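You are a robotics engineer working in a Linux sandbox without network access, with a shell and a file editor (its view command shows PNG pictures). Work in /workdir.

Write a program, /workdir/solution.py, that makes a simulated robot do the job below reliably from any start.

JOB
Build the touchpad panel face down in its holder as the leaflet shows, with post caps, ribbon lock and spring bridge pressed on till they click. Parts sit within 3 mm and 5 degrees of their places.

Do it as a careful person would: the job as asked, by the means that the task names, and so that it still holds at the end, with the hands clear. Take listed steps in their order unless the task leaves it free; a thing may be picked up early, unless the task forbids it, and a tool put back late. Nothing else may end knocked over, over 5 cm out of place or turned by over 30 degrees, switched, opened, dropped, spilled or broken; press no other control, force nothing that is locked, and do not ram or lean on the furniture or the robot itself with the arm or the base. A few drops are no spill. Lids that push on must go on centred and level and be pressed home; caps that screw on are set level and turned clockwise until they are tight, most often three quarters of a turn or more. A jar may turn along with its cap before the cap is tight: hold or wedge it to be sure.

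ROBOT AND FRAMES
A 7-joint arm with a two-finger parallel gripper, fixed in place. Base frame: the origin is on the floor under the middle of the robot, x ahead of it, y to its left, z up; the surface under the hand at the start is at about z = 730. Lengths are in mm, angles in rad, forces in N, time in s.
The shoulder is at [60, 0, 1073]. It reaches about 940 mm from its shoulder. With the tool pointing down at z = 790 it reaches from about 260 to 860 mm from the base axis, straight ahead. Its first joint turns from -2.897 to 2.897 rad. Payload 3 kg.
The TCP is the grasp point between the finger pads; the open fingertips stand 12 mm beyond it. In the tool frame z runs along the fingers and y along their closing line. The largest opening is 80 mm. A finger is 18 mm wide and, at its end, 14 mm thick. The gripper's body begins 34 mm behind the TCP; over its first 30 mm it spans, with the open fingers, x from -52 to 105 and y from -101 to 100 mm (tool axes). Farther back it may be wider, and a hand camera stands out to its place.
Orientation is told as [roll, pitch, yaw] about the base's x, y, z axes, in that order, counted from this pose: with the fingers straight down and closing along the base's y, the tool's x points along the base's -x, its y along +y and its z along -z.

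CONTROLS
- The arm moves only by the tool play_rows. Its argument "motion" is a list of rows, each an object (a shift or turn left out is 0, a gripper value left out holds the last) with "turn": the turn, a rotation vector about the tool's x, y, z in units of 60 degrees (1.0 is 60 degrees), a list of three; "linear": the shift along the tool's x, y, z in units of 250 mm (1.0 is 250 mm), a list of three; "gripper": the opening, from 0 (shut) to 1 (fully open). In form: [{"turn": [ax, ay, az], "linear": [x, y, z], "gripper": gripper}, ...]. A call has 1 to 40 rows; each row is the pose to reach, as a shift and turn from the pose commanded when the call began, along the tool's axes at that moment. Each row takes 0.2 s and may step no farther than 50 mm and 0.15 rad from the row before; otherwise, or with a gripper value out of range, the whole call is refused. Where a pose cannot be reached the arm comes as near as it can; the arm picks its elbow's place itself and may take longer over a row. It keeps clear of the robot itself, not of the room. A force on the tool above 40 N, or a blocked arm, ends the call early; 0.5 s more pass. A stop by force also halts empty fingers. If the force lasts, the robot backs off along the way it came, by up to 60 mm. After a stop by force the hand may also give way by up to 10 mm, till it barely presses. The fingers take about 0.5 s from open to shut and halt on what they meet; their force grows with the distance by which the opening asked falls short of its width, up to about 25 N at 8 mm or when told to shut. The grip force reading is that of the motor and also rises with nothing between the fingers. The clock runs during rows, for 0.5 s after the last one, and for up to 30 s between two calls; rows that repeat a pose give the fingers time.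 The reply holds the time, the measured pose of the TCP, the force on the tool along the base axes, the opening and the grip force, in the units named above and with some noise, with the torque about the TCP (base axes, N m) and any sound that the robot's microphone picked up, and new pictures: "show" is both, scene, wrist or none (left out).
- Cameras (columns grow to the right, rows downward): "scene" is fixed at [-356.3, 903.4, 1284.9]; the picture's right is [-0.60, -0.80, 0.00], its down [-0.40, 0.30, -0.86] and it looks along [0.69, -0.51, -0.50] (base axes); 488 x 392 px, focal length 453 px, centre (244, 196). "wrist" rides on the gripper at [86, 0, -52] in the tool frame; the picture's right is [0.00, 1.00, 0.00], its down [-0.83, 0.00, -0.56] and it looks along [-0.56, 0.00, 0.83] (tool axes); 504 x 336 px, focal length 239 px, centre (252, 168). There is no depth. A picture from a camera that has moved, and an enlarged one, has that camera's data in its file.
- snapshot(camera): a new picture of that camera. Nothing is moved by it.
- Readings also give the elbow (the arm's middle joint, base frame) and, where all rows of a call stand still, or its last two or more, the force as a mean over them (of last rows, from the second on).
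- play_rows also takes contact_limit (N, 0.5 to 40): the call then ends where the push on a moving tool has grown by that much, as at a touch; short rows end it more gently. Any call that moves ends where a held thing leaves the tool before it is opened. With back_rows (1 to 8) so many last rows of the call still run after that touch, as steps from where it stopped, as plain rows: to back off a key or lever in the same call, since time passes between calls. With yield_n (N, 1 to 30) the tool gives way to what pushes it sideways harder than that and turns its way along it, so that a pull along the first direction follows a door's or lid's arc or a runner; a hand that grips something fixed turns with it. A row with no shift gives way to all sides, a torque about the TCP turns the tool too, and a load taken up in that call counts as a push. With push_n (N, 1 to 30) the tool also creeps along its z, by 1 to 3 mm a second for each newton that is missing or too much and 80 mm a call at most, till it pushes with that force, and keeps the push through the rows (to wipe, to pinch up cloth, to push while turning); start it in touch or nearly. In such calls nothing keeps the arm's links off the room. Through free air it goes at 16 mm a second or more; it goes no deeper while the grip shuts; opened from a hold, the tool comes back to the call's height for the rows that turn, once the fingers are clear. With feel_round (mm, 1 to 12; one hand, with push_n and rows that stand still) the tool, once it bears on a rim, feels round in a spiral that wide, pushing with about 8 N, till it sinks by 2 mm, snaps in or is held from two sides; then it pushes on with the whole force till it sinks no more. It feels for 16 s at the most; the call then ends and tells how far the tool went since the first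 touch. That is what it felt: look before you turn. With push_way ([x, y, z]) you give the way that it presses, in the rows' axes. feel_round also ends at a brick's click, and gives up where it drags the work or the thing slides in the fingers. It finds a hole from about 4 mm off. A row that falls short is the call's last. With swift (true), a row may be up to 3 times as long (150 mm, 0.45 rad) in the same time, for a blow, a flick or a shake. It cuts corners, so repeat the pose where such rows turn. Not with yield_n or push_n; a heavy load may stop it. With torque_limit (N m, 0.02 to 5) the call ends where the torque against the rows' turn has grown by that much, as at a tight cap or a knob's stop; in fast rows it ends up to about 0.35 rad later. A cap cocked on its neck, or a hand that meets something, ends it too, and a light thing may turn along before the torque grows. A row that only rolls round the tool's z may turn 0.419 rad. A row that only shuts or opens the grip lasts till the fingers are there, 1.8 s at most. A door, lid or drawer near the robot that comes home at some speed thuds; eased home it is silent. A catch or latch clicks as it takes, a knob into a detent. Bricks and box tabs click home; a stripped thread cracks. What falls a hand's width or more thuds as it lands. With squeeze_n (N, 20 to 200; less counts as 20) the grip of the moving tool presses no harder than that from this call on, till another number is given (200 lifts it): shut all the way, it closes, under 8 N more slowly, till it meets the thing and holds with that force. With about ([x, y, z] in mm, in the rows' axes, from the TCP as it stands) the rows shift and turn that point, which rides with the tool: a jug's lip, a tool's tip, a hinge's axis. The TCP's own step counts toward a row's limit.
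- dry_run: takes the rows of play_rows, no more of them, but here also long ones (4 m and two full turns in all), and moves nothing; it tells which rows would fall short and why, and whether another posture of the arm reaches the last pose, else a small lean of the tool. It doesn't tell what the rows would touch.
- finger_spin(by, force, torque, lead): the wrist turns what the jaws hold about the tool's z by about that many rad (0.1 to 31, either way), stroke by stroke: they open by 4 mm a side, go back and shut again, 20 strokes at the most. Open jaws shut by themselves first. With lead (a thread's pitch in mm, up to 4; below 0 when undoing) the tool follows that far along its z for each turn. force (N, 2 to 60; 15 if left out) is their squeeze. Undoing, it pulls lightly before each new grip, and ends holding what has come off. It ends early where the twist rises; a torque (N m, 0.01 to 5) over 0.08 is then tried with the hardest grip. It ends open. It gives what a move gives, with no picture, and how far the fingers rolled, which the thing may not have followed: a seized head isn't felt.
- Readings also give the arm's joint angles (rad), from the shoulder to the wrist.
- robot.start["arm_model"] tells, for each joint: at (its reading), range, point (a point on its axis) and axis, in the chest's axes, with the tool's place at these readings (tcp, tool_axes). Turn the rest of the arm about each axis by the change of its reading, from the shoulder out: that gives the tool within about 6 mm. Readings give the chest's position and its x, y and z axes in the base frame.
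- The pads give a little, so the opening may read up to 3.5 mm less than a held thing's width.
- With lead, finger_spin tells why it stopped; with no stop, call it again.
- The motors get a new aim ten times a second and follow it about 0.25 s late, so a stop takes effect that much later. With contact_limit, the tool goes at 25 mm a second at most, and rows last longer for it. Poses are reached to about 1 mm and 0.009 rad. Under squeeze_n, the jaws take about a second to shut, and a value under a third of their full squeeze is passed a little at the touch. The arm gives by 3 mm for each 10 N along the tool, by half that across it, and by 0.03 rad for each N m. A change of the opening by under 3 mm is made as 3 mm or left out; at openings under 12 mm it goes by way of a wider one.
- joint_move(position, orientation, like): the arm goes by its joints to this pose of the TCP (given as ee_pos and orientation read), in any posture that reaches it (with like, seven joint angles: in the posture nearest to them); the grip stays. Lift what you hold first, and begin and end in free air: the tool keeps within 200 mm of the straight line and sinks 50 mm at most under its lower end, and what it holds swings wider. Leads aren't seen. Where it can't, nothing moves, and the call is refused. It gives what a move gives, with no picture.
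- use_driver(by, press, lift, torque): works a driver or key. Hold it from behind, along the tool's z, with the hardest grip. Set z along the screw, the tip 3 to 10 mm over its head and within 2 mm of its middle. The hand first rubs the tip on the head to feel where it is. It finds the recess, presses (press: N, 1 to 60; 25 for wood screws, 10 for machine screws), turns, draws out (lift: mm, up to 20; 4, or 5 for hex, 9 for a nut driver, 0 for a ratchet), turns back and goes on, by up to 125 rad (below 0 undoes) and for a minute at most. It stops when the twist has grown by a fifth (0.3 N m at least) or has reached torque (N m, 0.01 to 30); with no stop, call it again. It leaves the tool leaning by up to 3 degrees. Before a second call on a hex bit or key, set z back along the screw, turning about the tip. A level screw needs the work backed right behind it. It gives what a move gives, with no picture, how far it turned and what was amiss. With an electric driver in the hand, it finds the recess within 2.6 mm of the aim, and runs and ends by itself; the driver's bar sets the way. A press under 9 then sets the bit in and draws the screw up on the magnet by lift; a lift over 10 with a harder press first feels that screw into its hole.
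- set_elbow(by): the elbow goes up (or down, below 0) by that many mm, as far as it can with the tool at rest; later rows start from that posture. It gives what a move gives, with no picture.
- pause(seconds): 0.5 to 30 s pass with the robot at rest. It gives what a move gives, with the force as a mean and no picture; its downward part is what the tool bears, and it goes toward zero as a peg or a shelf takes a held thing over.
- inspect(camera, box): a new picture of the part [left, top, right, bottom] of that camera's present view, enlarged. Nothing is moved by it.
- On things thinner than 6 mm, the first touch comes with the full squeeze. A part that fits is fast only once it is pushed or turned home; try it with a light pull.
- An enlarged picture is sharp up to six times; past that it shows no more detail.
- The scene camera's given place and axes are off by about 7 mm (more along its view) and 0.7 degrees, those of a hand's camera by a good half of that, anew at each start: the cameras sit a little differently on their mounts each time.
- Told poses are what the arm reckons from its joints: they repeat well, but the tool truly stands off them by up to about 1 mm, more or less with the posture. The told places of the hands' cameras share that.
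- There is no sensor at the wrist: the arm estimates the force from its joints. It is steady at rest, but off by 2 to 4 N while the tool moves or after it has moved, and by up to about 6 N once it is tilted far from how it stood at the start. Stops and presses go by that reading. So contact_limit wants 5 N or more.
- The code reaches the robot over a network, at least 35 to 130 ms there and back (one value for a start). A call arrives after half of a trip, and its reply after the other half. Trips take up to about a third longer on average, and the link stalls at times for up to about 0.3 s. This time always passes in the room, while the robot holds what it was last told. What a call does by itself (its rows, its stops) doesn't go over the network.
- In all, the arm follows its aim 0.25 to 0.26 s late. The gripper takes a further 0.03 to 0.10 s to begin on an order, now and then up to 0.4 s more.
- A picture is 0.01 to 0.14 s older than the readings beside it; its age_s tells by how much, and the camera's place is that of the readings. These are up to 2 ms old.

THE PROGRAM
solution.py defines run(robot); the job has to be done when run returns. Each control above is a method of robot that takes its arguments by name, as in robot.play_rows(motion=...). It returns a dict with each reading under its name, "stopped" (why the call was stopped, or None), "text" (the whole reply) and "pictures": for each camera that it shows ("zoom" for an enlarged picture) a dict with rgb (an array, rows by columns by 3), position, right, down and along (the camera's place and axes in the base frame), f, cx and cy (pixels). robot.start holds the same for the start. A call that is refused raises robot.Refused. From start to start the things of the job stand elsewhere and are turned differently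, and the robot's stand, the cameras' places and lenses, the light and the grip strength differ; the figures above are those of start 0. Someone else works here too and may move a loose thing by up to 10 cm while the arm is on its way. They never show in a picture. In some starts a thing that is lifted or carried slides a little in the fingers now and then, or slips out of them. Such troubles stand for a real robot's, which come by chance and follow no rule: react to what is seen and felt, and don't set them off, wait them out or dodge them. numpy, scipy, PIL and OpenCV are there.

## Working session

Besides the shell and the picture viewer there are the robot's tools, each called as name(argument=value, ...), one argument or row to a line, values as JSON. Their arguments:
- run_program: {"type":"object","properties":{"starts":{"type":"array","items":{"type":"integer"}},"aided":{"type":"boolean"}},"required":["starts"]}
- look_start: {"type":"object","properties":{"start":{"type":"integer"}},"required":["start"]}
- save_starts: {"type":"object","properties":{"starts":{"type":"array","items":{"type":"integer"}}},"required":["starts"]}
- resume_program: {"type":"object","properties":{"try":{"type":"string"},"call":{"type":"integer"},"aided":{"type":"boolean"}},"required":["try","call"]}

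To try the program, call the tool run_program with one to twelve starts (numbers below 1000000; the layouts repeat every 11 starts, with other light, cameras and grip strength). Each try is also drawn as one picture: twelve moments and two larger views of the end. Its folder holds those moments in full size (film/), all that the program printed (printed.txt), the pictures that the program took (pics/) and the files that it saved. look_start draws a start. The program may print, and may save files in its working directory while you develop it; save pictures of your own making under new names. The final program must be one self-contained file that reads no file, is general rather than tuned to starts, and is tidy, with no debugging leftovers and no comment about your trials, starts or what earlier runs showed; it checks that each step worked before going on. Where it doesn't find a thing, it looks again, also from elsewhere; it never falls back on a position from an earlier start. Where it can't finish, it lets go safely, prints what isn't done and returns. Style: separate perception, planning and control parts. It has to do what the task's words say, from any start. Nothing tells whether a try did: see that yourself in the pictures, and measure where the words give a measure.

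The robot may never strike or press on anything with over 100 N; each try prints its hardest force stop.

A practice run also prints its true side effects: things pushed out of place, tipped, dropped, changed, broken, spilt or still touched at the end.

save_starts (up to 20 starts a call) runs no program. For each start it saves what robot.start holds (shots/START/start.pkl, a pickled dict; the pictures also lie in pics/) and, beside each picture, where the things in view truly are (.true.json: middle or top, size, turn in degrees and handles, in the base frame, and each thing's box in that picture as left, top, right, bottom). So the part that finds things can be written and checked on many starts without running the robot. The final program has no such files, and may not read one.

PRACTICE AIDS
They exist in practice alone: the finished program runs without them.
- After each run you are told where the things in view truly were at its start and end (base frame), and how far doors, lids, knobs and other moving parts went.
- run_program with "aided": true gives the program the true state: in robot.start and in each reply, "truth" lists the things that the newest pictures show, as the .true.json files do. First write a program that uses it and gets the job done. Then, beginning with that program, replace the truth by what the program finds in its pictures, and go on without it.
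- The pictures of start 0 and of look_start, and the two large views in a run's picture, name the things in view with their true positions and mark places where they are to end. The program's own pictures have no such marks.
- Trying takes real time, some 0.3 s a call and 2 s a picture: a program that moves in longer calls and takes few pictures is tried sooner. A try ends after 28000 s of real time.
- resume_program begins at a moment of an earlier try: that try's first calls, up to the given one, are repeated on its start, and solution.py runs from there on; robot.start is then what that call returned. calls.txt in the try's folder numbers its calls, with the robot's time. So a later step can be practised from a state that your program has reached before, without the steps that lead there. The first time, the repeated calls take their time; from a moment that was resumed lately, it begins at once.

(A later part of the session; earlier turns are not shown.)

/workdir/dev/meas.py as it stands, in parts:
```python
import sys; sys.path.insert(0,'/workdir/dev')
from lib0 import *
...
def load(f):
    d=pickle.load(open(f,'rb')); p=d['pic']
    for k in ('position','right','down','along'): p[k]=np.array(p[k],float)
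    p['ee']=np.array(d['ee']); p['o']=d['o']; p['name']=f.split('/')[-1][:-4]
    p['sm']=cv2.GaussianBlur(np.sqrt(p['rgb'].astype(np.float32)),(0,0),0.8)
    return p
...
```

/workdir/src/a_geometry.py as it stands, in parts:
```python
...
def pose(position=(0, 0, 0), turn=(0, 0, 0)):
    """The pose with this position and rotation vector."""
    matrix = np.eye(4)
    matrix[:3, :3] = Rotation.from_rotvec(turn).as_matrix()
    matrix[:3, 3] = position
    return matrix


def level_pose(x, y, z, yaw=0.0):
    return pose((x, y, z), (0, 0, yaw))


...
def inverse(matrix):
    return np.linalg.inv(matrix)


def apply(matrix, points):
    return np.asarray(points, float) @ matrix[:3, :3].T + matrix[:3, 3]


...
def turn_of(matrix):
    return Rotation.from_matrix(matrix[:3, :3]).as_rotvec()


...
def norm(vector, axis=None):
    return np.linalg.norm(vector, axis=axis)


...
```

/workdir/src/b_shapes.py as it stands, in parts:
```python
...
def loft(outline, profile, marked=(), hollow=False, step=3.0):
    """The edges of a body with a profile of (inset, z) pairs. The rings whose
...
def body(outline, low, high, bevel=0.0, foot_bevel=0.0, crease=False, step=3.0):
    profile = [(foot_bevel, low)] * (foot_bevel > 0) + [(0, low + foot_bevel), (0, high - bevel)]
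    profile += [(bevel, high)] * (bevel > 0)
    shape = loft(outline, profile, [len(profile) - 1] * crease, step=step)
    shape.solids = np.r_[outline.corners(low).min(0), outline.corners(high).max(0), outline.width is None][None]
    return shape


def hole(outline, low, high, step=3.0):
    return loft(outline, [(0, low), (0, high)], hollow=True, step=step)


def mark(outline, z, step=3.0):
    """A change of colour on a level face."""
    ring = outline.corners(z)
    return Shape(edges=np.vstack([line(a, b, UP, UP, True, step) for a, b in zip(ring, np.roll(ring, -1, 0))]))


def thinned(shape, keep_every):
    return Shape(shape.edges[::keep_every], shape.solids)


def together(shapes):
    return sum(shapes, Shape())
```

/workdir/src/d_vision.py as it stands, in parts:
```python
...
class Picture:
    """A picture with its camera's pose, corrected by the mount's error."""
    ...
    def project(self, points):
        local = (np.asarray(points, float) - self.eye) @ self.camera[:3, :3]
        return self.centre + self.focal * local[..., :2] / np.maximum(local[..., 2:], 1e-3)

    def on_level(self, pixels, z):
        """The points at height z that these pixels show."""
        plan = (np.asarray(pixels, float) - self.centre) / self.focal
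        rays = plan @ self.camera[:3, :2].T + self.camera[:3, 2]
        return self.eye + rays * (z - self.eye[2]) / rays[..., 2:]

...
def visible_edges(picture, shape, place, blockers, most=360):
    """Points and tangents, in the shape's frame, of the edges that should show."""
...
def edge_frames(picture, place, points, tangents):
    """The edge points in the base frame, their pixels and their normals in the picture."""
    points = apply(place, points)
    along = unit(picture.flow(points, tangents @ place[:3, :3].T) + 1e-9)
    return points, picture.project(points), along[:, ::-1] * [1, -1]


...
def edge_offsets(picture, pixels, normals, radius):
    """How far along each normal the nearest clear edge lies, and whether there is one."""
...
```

View /workdir/view/a.png

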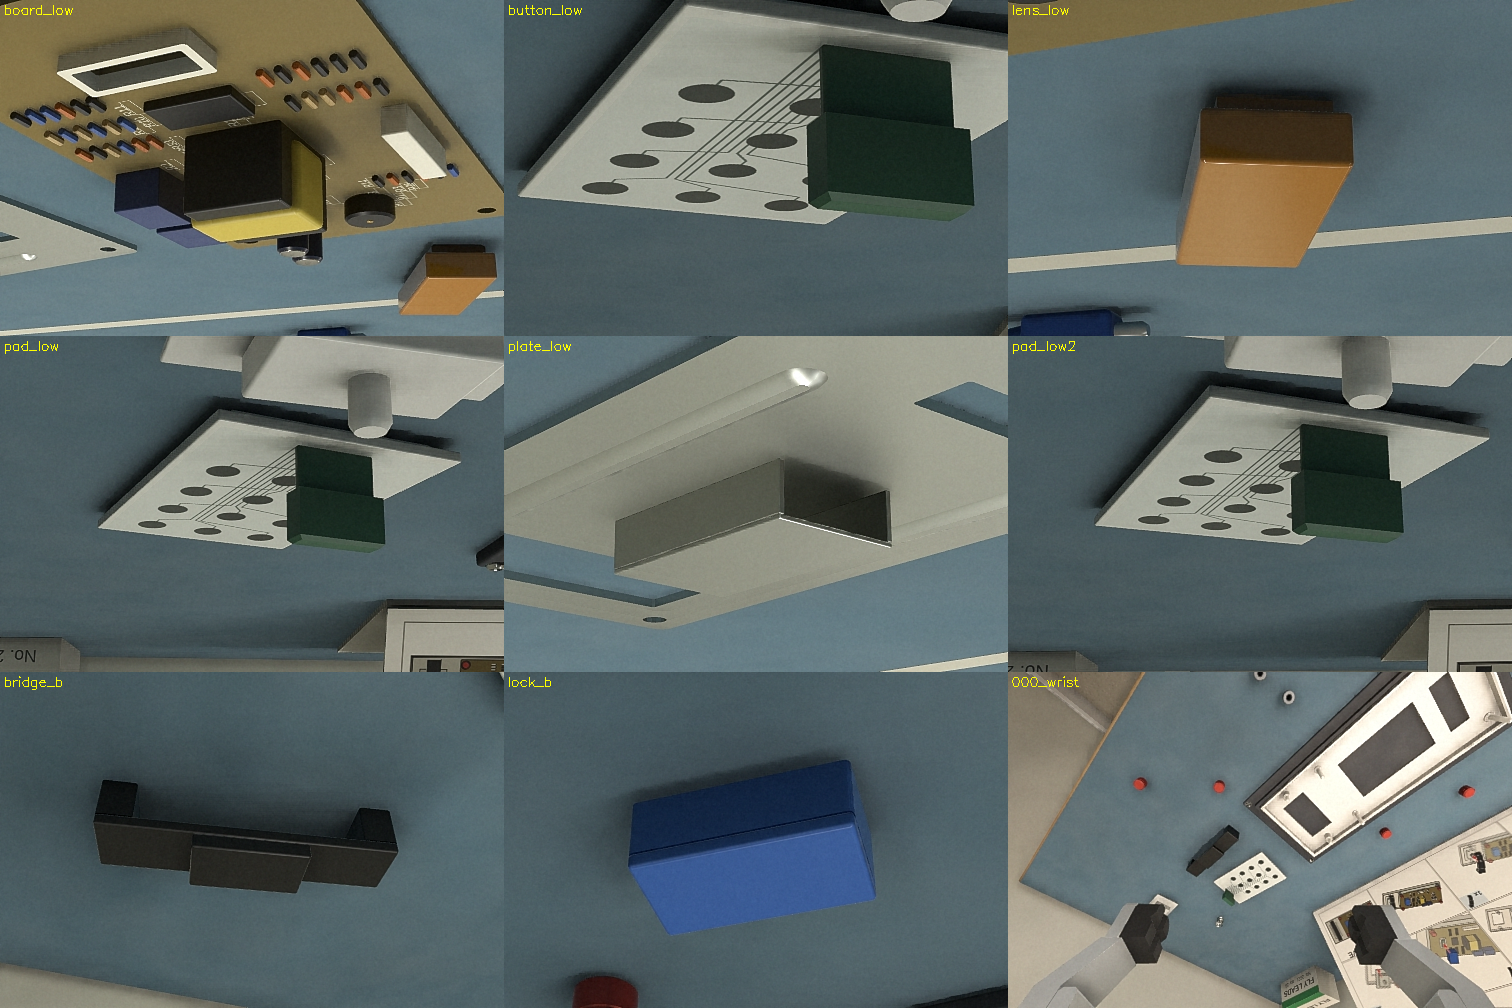

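```bash
cd /workdir; cat > dev/build.sh <<'EOF'
#!/bin/bash
# usage: build.sh [extra files appended]  -> solution.py ; always refreshes dev/sol.py (no extras)
cd /workdir
cat src/*.py > dev/sol.py
cat src/*.py "$@" > solution.py
python3 -m py_compile solution.py
EOF
chmod +x dev/build.sh
cat > dev/u.py <<'EOF'
import sys,glob,pickle,time; sys.path.insert(0,'/workdir/dev')
src=''.join(open(f).read() for f in sorted(glob.glob('/workdir/src/*.py')))
open('/workdir/dev/sol.py','w').write(src)
from sol import *
np.set_printoptions(precision=3,suppress=True,linewidth=160)
from scipy.optimize import least_squares
def ld(f): return pickle.load(open(f,'rb'))
def tool_of(ee,o): return pose(ee)@pose(turn=Rotation.from_euler('xyz',o).as_rotvec())@FINGERS_DOWN
def six(T): return np.r_[T[:3,3],turn_of(T)]
def overlay(p,items,sc=1,blockers=()):
    im=cv2.resize(p.rgb[:,:,::-1].copy(),None,fx=sc,fy=sc,interpolation=cv2.INTER_CUBIC)
    for k,(shape,place) in enumerate(items):
        P,_=visible_edges(p,shape,place,blockers,2000)
        for u in p.project(apply(place,P)):
            cv2.circle(im,(int((u[0]*sc-.5)*16),int((u[1]*sc-.5)*16)),10,[(255,0,255),(0,255,0),(0,255,255),(255,255,0)][k%4],-1,cv2.LINE_AA,4)
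    return im
def montage(L,out,nc=3,sc=1):
    h=max(l.shape[0] for l in L); w=max(l.shape[1] for l in L)
    M=np.zeros((h*((len(L)+nc-1)//nc),w*nc,3),np.uint8)
    for i,l in enumerate(L): M[i//nc*h:i//nc*h+l.shape[0],i%nc*w:i%nc*w+l.shape[1]]=l
    if sc!=1: M=cv2.resize(M,None,fx=sc,fy=sc,interpolation=cv2.INTER_AREA)
    cv2.imwrite('/workdir/view/'+out,M)
def label(im,t,y=14):
    im=np.ascontiguousarray(im); cv2.putText(im,str(t),(3,y),0,0.45,(0,0,0),3); cv2.putText(im,str(t),(3,y),0,0.45,(0,255,255),1); return im
def dimfit(make,par,free,pics,poses,prior=(0.3,0.3,0.2,.002,.002,.003),blockers=None,rads=(6,4,3,2,2)):
    """make(par)->Shape (same row count!); each pic has own pose twist with prior; plus a common (x,y,yaw)."""
    par=dict(par); n=len(pics); prior=np.array(prior); x=np.r_[[par[k] for k in free],np.zeros(3+6*n)]; nf=len(free)
    def un(x):
        q=dict(par); q.update(zip(free,x[:nf])); C=level_pose(x[nf],x[nf+1],0,x[nf+2])
        return q,[poses[i]@C@pose(x[nf+3+6*i:nf+6+6*i],x[nf+6+6*i:nf+9+6*i]) for i in range(n)]
    for rad in rads:
        q,T=un(x); S=make(q); M=[]
        D=[]
        for k in free:
            q2=dict(q); q2[k]+=1e-3; S2=make(q2); D.append((S2.edges[:,:3]-S.edges[:,:3])/1e-3 if S2.edges.shape==S.edges.shape else 0*S.edges[:,:3])
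        D=np.array(D); xs=x[:nf].copy()
        for i,p in enumerate(pics):
            P,Tn=visible_edges(p,S,T[i],blockers[i] if blockers else (),3000)
            idx=np.array([np.argmin(((S.edges[:,:6]-np.r_[a,b])**2).sum(1)) for a,b in zip(P,Tn)])
            _,u,nn=edge_frames(p,T[i],P,Tn); o,f=edge_offsets(p,u,nn,rad); M.append((idx[f],(u+nn*o[:,None])[f],nn[f]))
        def res(x):
            q,T=un(x); E=S.edges[:,:3]+np.einsum('k,kni->ni',x[:nf]-xs,D)
            return np.concatenate([((p.project(apply(t,E[m[0]]))-m[1])*m[2]).sum(1) for p,t,m in zip(pics,T,M)]+[(x[nf+3:]/np.tile(prior,n))*0.5,0.1*(x[:nf]-[par[k] for k in free])])
        x=least_squares(res,x,loss='cauchy',f_scale=max(.5,rad/4),x_scale='jac',max_nfev=25).x
    q,T=un(x); print('res',np.median(abs(res(x))).round(2),{k:round(float(q[k]),2) for k in free})
    return q,T
EOF
cat > dev/g1.py <<'EOF'
from u import *
par0=ld('/workdir/dev/par8.pkl'); h=[par0[f'h{i}'] for i in range(6)]; mount=pose(h[:3],h[3:])
D='/workdir/runs/006_start8/';D2='/workdir/runs/007_start8/'
tr={t['name']:t for t in ld('/workdir/dev/truth.pkl')[8]}
O=Outline
def G(n,*ex): return [Picture(ld(f)['pic'],mount) for f in [D+n+s+'.pkl' for s in('_top','_a','_b')]+[D2+e+'.pkl' for e in ex]]
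M={
'lens':('display lens',G('lens','lens_low'),dict(l=26,w=66,z0=3,z1=14,b=.5,bl=20,bw=60),lambda q:body(O(0,0,q['l'],q['w']),q['z0'],q['z1'],q['b'],crease=True)+body(O(0,0,q['bl'],q['bw']),0,3)),
'lock':('ribbon lock',G('lock'),dict(l=20,w=38,z1=14,b=.8),lambda q:body(O(0,0,q['l'],q['w']),0,q['z1'],q['b'],crease=True,step=2)),
'cap':('post cap',G('cap'),dict(d=14,z1=12,b=1.5,fb=.3),lambda q:body(O(0,0,q['d']),0,q['z1'],q['b'],q['fb'],crease=True)),
'spacer':('grey spacer',G('spacer'),dict(d=12,z1=16,b=.5,fb=.5,i=7),lambda q:body(O(0,0,q['d']),0,q['z1'],q['b'],q['fb'],crease=True)+mark(O(0,0,q['i']),q['z1'])),
'spring':('button spring',G('spring'),dict(d=14,z1=16,i=11.5,z0=0),lambda q:body(O(0,0,q['d']),q['z0'],q['z1'],crease=True)+mark(O(0,0,q['i']),q['z1'])),
'button':('door button',G('button'),dict(l=42,w=72,z0=3,z1=5,bl=28,bw=42,bz=14,d=8,pz=25,b=1),lambda q:body(O(0,0,q['l'],q['w']),q['z0'],q['z1'])+body(O(0,0,q['bl'],q['bw']),q['z1'],q['bz'],crease=True)+body(O(0,0,q['d']),q['bz'],q['pz'],q['b'],crease=True)),
'bridge':('spring bridge',G('bridge'),dict(l=22,w=104,z0=16,z1=20,bl=22,bw=40,bz=26,ly=46,lw=12,ll=22),lambda q:body(O(0,0,q['l'],q['w']),q['z0'],q['z1'])+body(O(0,0,q['bl'],q['bw']),q['z1'],q['bz'])+together(body(O(0,s*q['ly'],q['ll'],q['lw']),0,q['z0']) for s in(-1,1))),
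'pad':('touchpad',G('pad','pad_low','pad_low2','button_low'),dict(l=106,w=70,z0=3,z1=5,tx=46,sl=4,sw=22,sz=17,hl=7,hw=26,hz=31,b=1,dd=9),lambda q:body(O(0,0,q['l'],q['w']),q['z0'],q['z1'])+body(O(q['tx'],0,q['sl'],q['sw']),q['z1'],q['sz'])+body(O(q['tx'],0,q['hl'],q['hw']),q['sz'],q['hz'],q['b'])+together(thinned(mark(O(x,y,q['dd']),q['z1']),3) for x in(-40,-20,0,20) for y in(-20,0,20))),
'plate':('backing plate',G('plate','plate_low'),dict(l=186,w=104,t=2,hd=6,wx=-60,wl=30,ww=70,sx=62,sl=12,sw=30,gx=0,gl=47,gw=27,gz=13),lambda q:body(O(0,0,q['l'],q['w']),0,q['t'])+hole(O(q['wx'],0,q['wl'],q['ww']),0,q['t'])+hole(O(q['sx'],0,q['sl'],q['sw']),0,q['t'])+body(O(q['gx'],0,q['gl'],q['gw']),q['t'],q['gz'],crease=True)+together(thinned(hole(O(a*85,b*43,q['hd']),0,q['t']),3) for a in(-1,1) for b in(-1,1))),
'board':('circuit board',G('board','board_low'),dict(l=186,w=104,t=1.6,hd=6,sx=62,sl=15,sw=32,sz=5.5,il=10,iw=28,gx=0,gl=32,gw=30,gz=23,yl=18,yw=31,yz=24.4),lambda q:body(O(0,0,q['l'],q['w']),0,q['t'])+body(O(q['sx'],0,q['sl'],q['sw']),q['t'],q['sz'],crease=True)+mark(O(q['sx'],0,q['il'],q['iw']),q['sz'])+body(O(q['gx'],0,q['gl'],q['gw']),q['t'],q['gz'])+body(O(q['gx'],0,q['yl'],q['yw']),q['t'],q['yz'])+together(thinned(hole(O(a*85,b*43,q['hd']),0,q['t']),3) for a in(-1,1) for b in(-1,1))),
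}
L=[]
for n in sys.argv[1:]:
    name,pics,par,make=M[n]; t=tr[name]
    if n in('cap','spacer'):
        c=pics[0].on_level([252,190],740); t=min((x for x in ld('/workdir/dev/truth.pkl')[8] if x['name']==name),key=lambda x:norm(np.array(x['centre'])-c))
    T=level_pose(*t['centre'][:2],730,np.radians(t['yaw'])); S=make(par); poses=[]
    for p in pics:
        t0=time.time(); s=fit(p,S,T,[1.5,1.5,.1,.001,.001,.02]); poses.append(s.pose); print(n,six(inverse(T)@s.pose),round(s.support,2),s.count,round(time.time()-t0,2))
    q,Ts=dimfit(make,par,list(par),pics,poses)
    L+=[overlay(p,[(make(q),t)]) for p,t in list(zip(pics,Ts))[-3:]]
montage(L,'a.png',3)
EOF
cd dev; python3 g1.py lens lock cap spacer spring
```

```text
lens [ 0.913 -0.137  0.002 -0.     0.    -0.007] 0.61 176 0.07
lens [ 0.177  0.165 -0.003  0.    -0.     0.   ] 0.54 159 0.05
lens [ 0.253  0.437 -0.005  0.    -0.    -0.004] 0.43 157 0.04
lens [ 0.229  0.714 -0.008  0.    -0.     0.001] 0.61 158 0.03Traceback (most recent call last):
  File "/workdir/dev/g1.py", line 27, in <module>
    q,Ts=dimfit(make,par,list(par),pics,poses)
         ~~~~~~^^^^^^^^^^^^^^^^^^^^^^^^^^^^^^^
  File "/workdir/dev/u.py", line 32, in dimfit
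    q,T=un(x); S=make(q); M=[]
                 ~~~~^^^
  File "/workdir/dev/g1.py", line 8, in <lambda>
    'lens':('display lens',G('lens','lens_low'),dict(l=26,w=66,z0=3,z1=14,b=.5,bl=20,bw=60),lambda q:body(O(0,0,q['l'],q['w']),q['z0'],q['z1'],q['b'],crease=True)+body(O(0,0,q['bl'],q['bw']),0,3)),
                                                                                                     ~~~~^^^^^^^^^^^^^^^^^^^^^^^^^^^^^^^^^^^^^^^^^^^^^^^^^^^^^^^^^
  File "/workdir/dev/sol.py", line 162, in body
    profile += [(bevel, high)] * (bevel > 0)
               ~~~~~~~~~~~~~~~~^~~~~~~~~~~~~
TypeError: can't multiply sequence by non-int of type 'numpy.bool'
```

View /workdir/view/a.png

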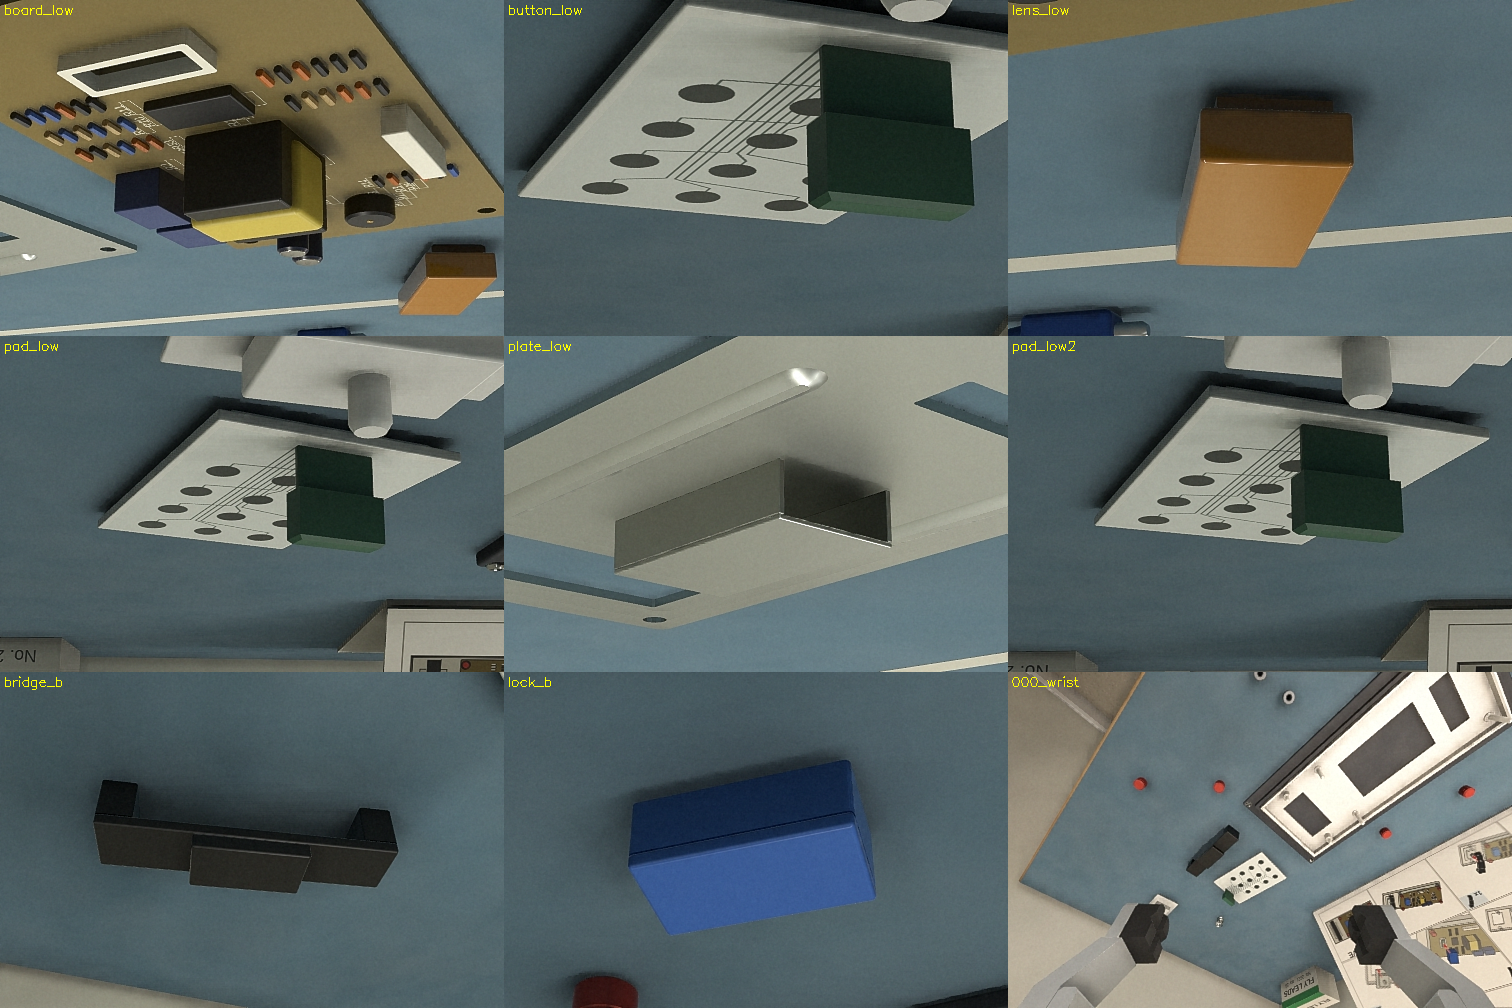

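```bash
cd /workdir; python3 - <<'EOF'
s=open('src/b_shapes.py').read()
s=s.replace("""    profile = [(foot_bevel, low)] * (foot_bevel > 0) + [(0, low + foot_bevel), (0, high - bevel)]
    profile += [(bevel, high)] * (bevel > 0)
    shape = loft(outline, profile, [len(profile) - 1] * crease, step=step)
""","""    profile = [(0, low + foot_bevel), (0, high - bevel)]
    if foot_bevel:
        profile.insert(0, (foot_bevel, low))
    if bevel:
        profile.append((bevel, high))
    shape = loft(outline, profile, [len(profile) - 1] if crease else [], step=step)
""")
open('src/b_shapes.py','w').write(s)
EOF
cd dev; python3 g1.py lens lock cap spacer spring && python3 -c "
import cv2;im=cv2.imread('/workdir/view/a.png');cv2.imwrite('/workdir/view/a.png',cv2.resize(im,None,fx=.8,fy=.8,interpolation=cv2.INTER_AREA))"
```

```text
lens [ 0.913 -0.137  0.002 -0.     0.    -0.007] 0.61 176 0.06
lens [ 0.177  0.165 -0.003  0.    -0.     0.   ] 0.54 159 0.05
lens [ 0.253  0.437 -0.005  0.    -0.    -0.004] 0.43 157 0.04
lens [ 0.229  0.714 -0.008  0.    -0.     0.001] 0.61 158 0.04
res 0.14 {'l': 25.42, 'w': 65.33, 'z0': 3.49, 'z1': 13.12, 'b': 0.03, 'bl': 19.22, 'bw': 66.8}
lock [ 1.119 -1.977 -0.003  0.     0.     0.006] 0.91 112 0.05
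lock [ 0.53  -0.793 -0.004  0.     0.     0.003] 0.8 126 0.04
lock [ 1.884 -1.674 -0.027 -0.     0.     0.006] 0.66 107 0.03
res 0.16 {'l': 18.96, 'w': 36.71, 'z1': 14.0, 'b': 0.03}
cap [ 0.931  1.146 -0.009 -0.    -0.    -0.001] 0.99 74 0.02
cap [ 0.754  0.646 -0.019 -0.    -0.    -0.002] 1.0 74 0.02
cap [ 0.879  1.923 -0.031  0.    -0.    -0.001] 0.88 67 0.02
res 0.11 {'d': 13.92, 'z1': 12.04, 'b': 1.48, 'fb': 0.59}
spacer [ 1.029  1.586  0.01   0.     0.    -0.001] 0.84 112 0.03
spacer [ 0.756  1.36   0.02   0.     0.    -0.   ] 0.88 112 0.03
spacer [ 0.677  2.448  0.003 -0.    -0.     0.001] 0.92 105 0.02
res 0.11 {'d': 12.28, 'z1': 16.45, 'b': 0.58, 'fb': 1.06, 'i': 7.08}
spring [-0.784 -0.772 -0.003  0.    -0.    -0.   ] 0.53 94 0.03
spring [-2.204 -1.334 -0.01   0.     0.    -0.   ] 0.57 95 0.03
spring [-2.543 -0.348 -0.015 -0.    -0.     0.   ] 0.55 95 0.03
res 0.41 {'d': 13.88, 'z1': 17.16, 'i': 12.22, 'z0': 2.15}
```

```bash
cd /workdir/dev; python3 - <<'EOF'
s=open('g1.py').read()
s=s.replace("dict(l=26,w=66,z0=3,z1=14,b=.5,bl=20,bw=60),lambda q:body(O(0,0,q['l'],q['w']),q['z0'],q['z1'],q['b'],crease=True)+body(O(0,0,q['bl'],q['bw']),0,3))","dict(l=26,w=66,z0=3,z1=14,b=.5),lambda q:body(O(0,0,q['l'],q['w']),q['z0'],q['z1'],q['b'],q['b']))")
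s=s.replace("0,q['z1'],q['b'],crease=True,step=2)","0,q['z1'],q['b'],q['b'],step=2)")
s=s.replace("montage(L,'a.png',3)","montage(L,'a.png',3,0.9)")
open('g1.py','w').write(s)
EOF
python3 g1.py lens lock button bridge spring | grep res
```

```text
res 0.09 {'l': 25.55, 'w': 66.34, 'z0': 1.33, 'z1': 11.71, 'b': 0.26}
res 0.15 {'l': 19.55, 'w': 36.88, 'z1': 13.71, 'b': -0.0}
res 0.18 {'l': 41.36, 'w': 71.04, 'z0': 3.17, 'z1': 5.29, 'bl': 27.44, 'bw': 41.31, 'bz': 13.61, 'd': 7.72, 'pz': 24.11, 'b': 0.88}
res 0.22 {'l': 21.42, 'w': 101.97, 'z0': 19.41, 'z1': 16.09, 'bl': 21.28, 'bw': 38.76, 'bz': 25.4, 'ly': 45.26, 'lw': 11.52, 'll': 21.42}
res 0.41 {'d': 13.88, 'z1': 17.16, 'i': 12.22, 'z0': 2.15}
```

View /workdir/view/a.png

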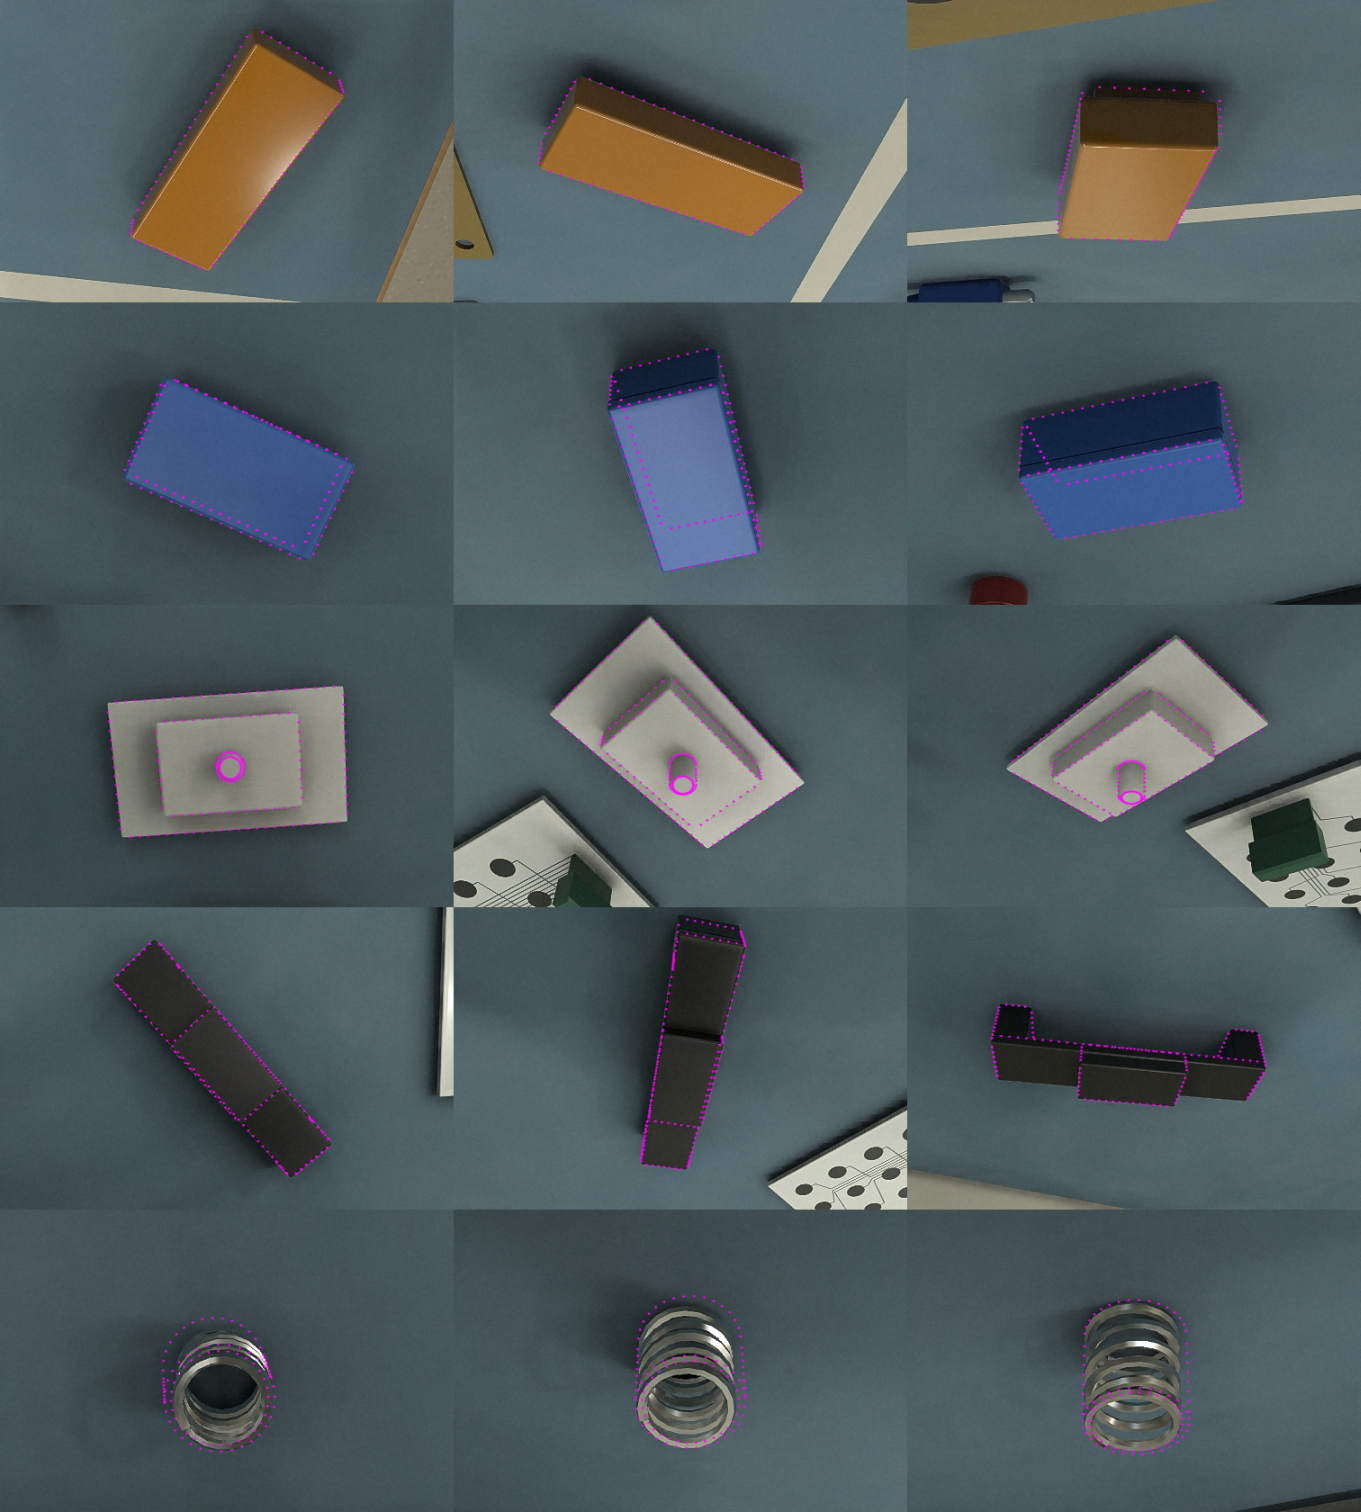

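```bash
cd /workdir/dev; cat > g2.py <<'EOF'
from u import *
par0=ld('par8.pkl'); h=[par0[f'h{i}'] for i in range(6)]; mount=pose(h[:3],h[3:])
L=[]
for n in('fing0','fing14','fing30'):
    d=ld(f'/workdir/runs/007_start8/{n}.pkl'); p=Picture(d['pic'],mount); T=tool_of(d['ee'],d['o'])
    print(n,six(inverse(T)@p.told),p.focal,p.centre)
    im=cv2.resize((255*(p.rgb[:,:,::-1]/255.)**0.6).astype(np.uint8),None,fx=2,fy=2,interpolation=cv2.INTER_CUBIC)
    if n!='fing14':
      for y in range(-30,31,10):
        for z in range(-30,13,6):
            u=p.project(apply(T,[9,y,z]))*2; cv2.circle(im,tuple(int(v) for v in u),2,(255,0,255) if y and z else (0,255,0),-1)
      L.append(im[150:])
montage(L,'a.png',1)
EOF
python3 g2.py
```

```text
fing0 [ 85.509   1.04  -51.596  -0.467  -0.471   1.52 ] 717.0 [ 252. -126.]
fing14 [ 85.416   1.077 -51.596  -0.467  -0.471   1.52 ] 717.0 [ 252. -126.]
fing30 [ 85.509   1.04  -51.596  -0.467  -0.471   1.52 ] 717.0 [ 252. -126.]
```

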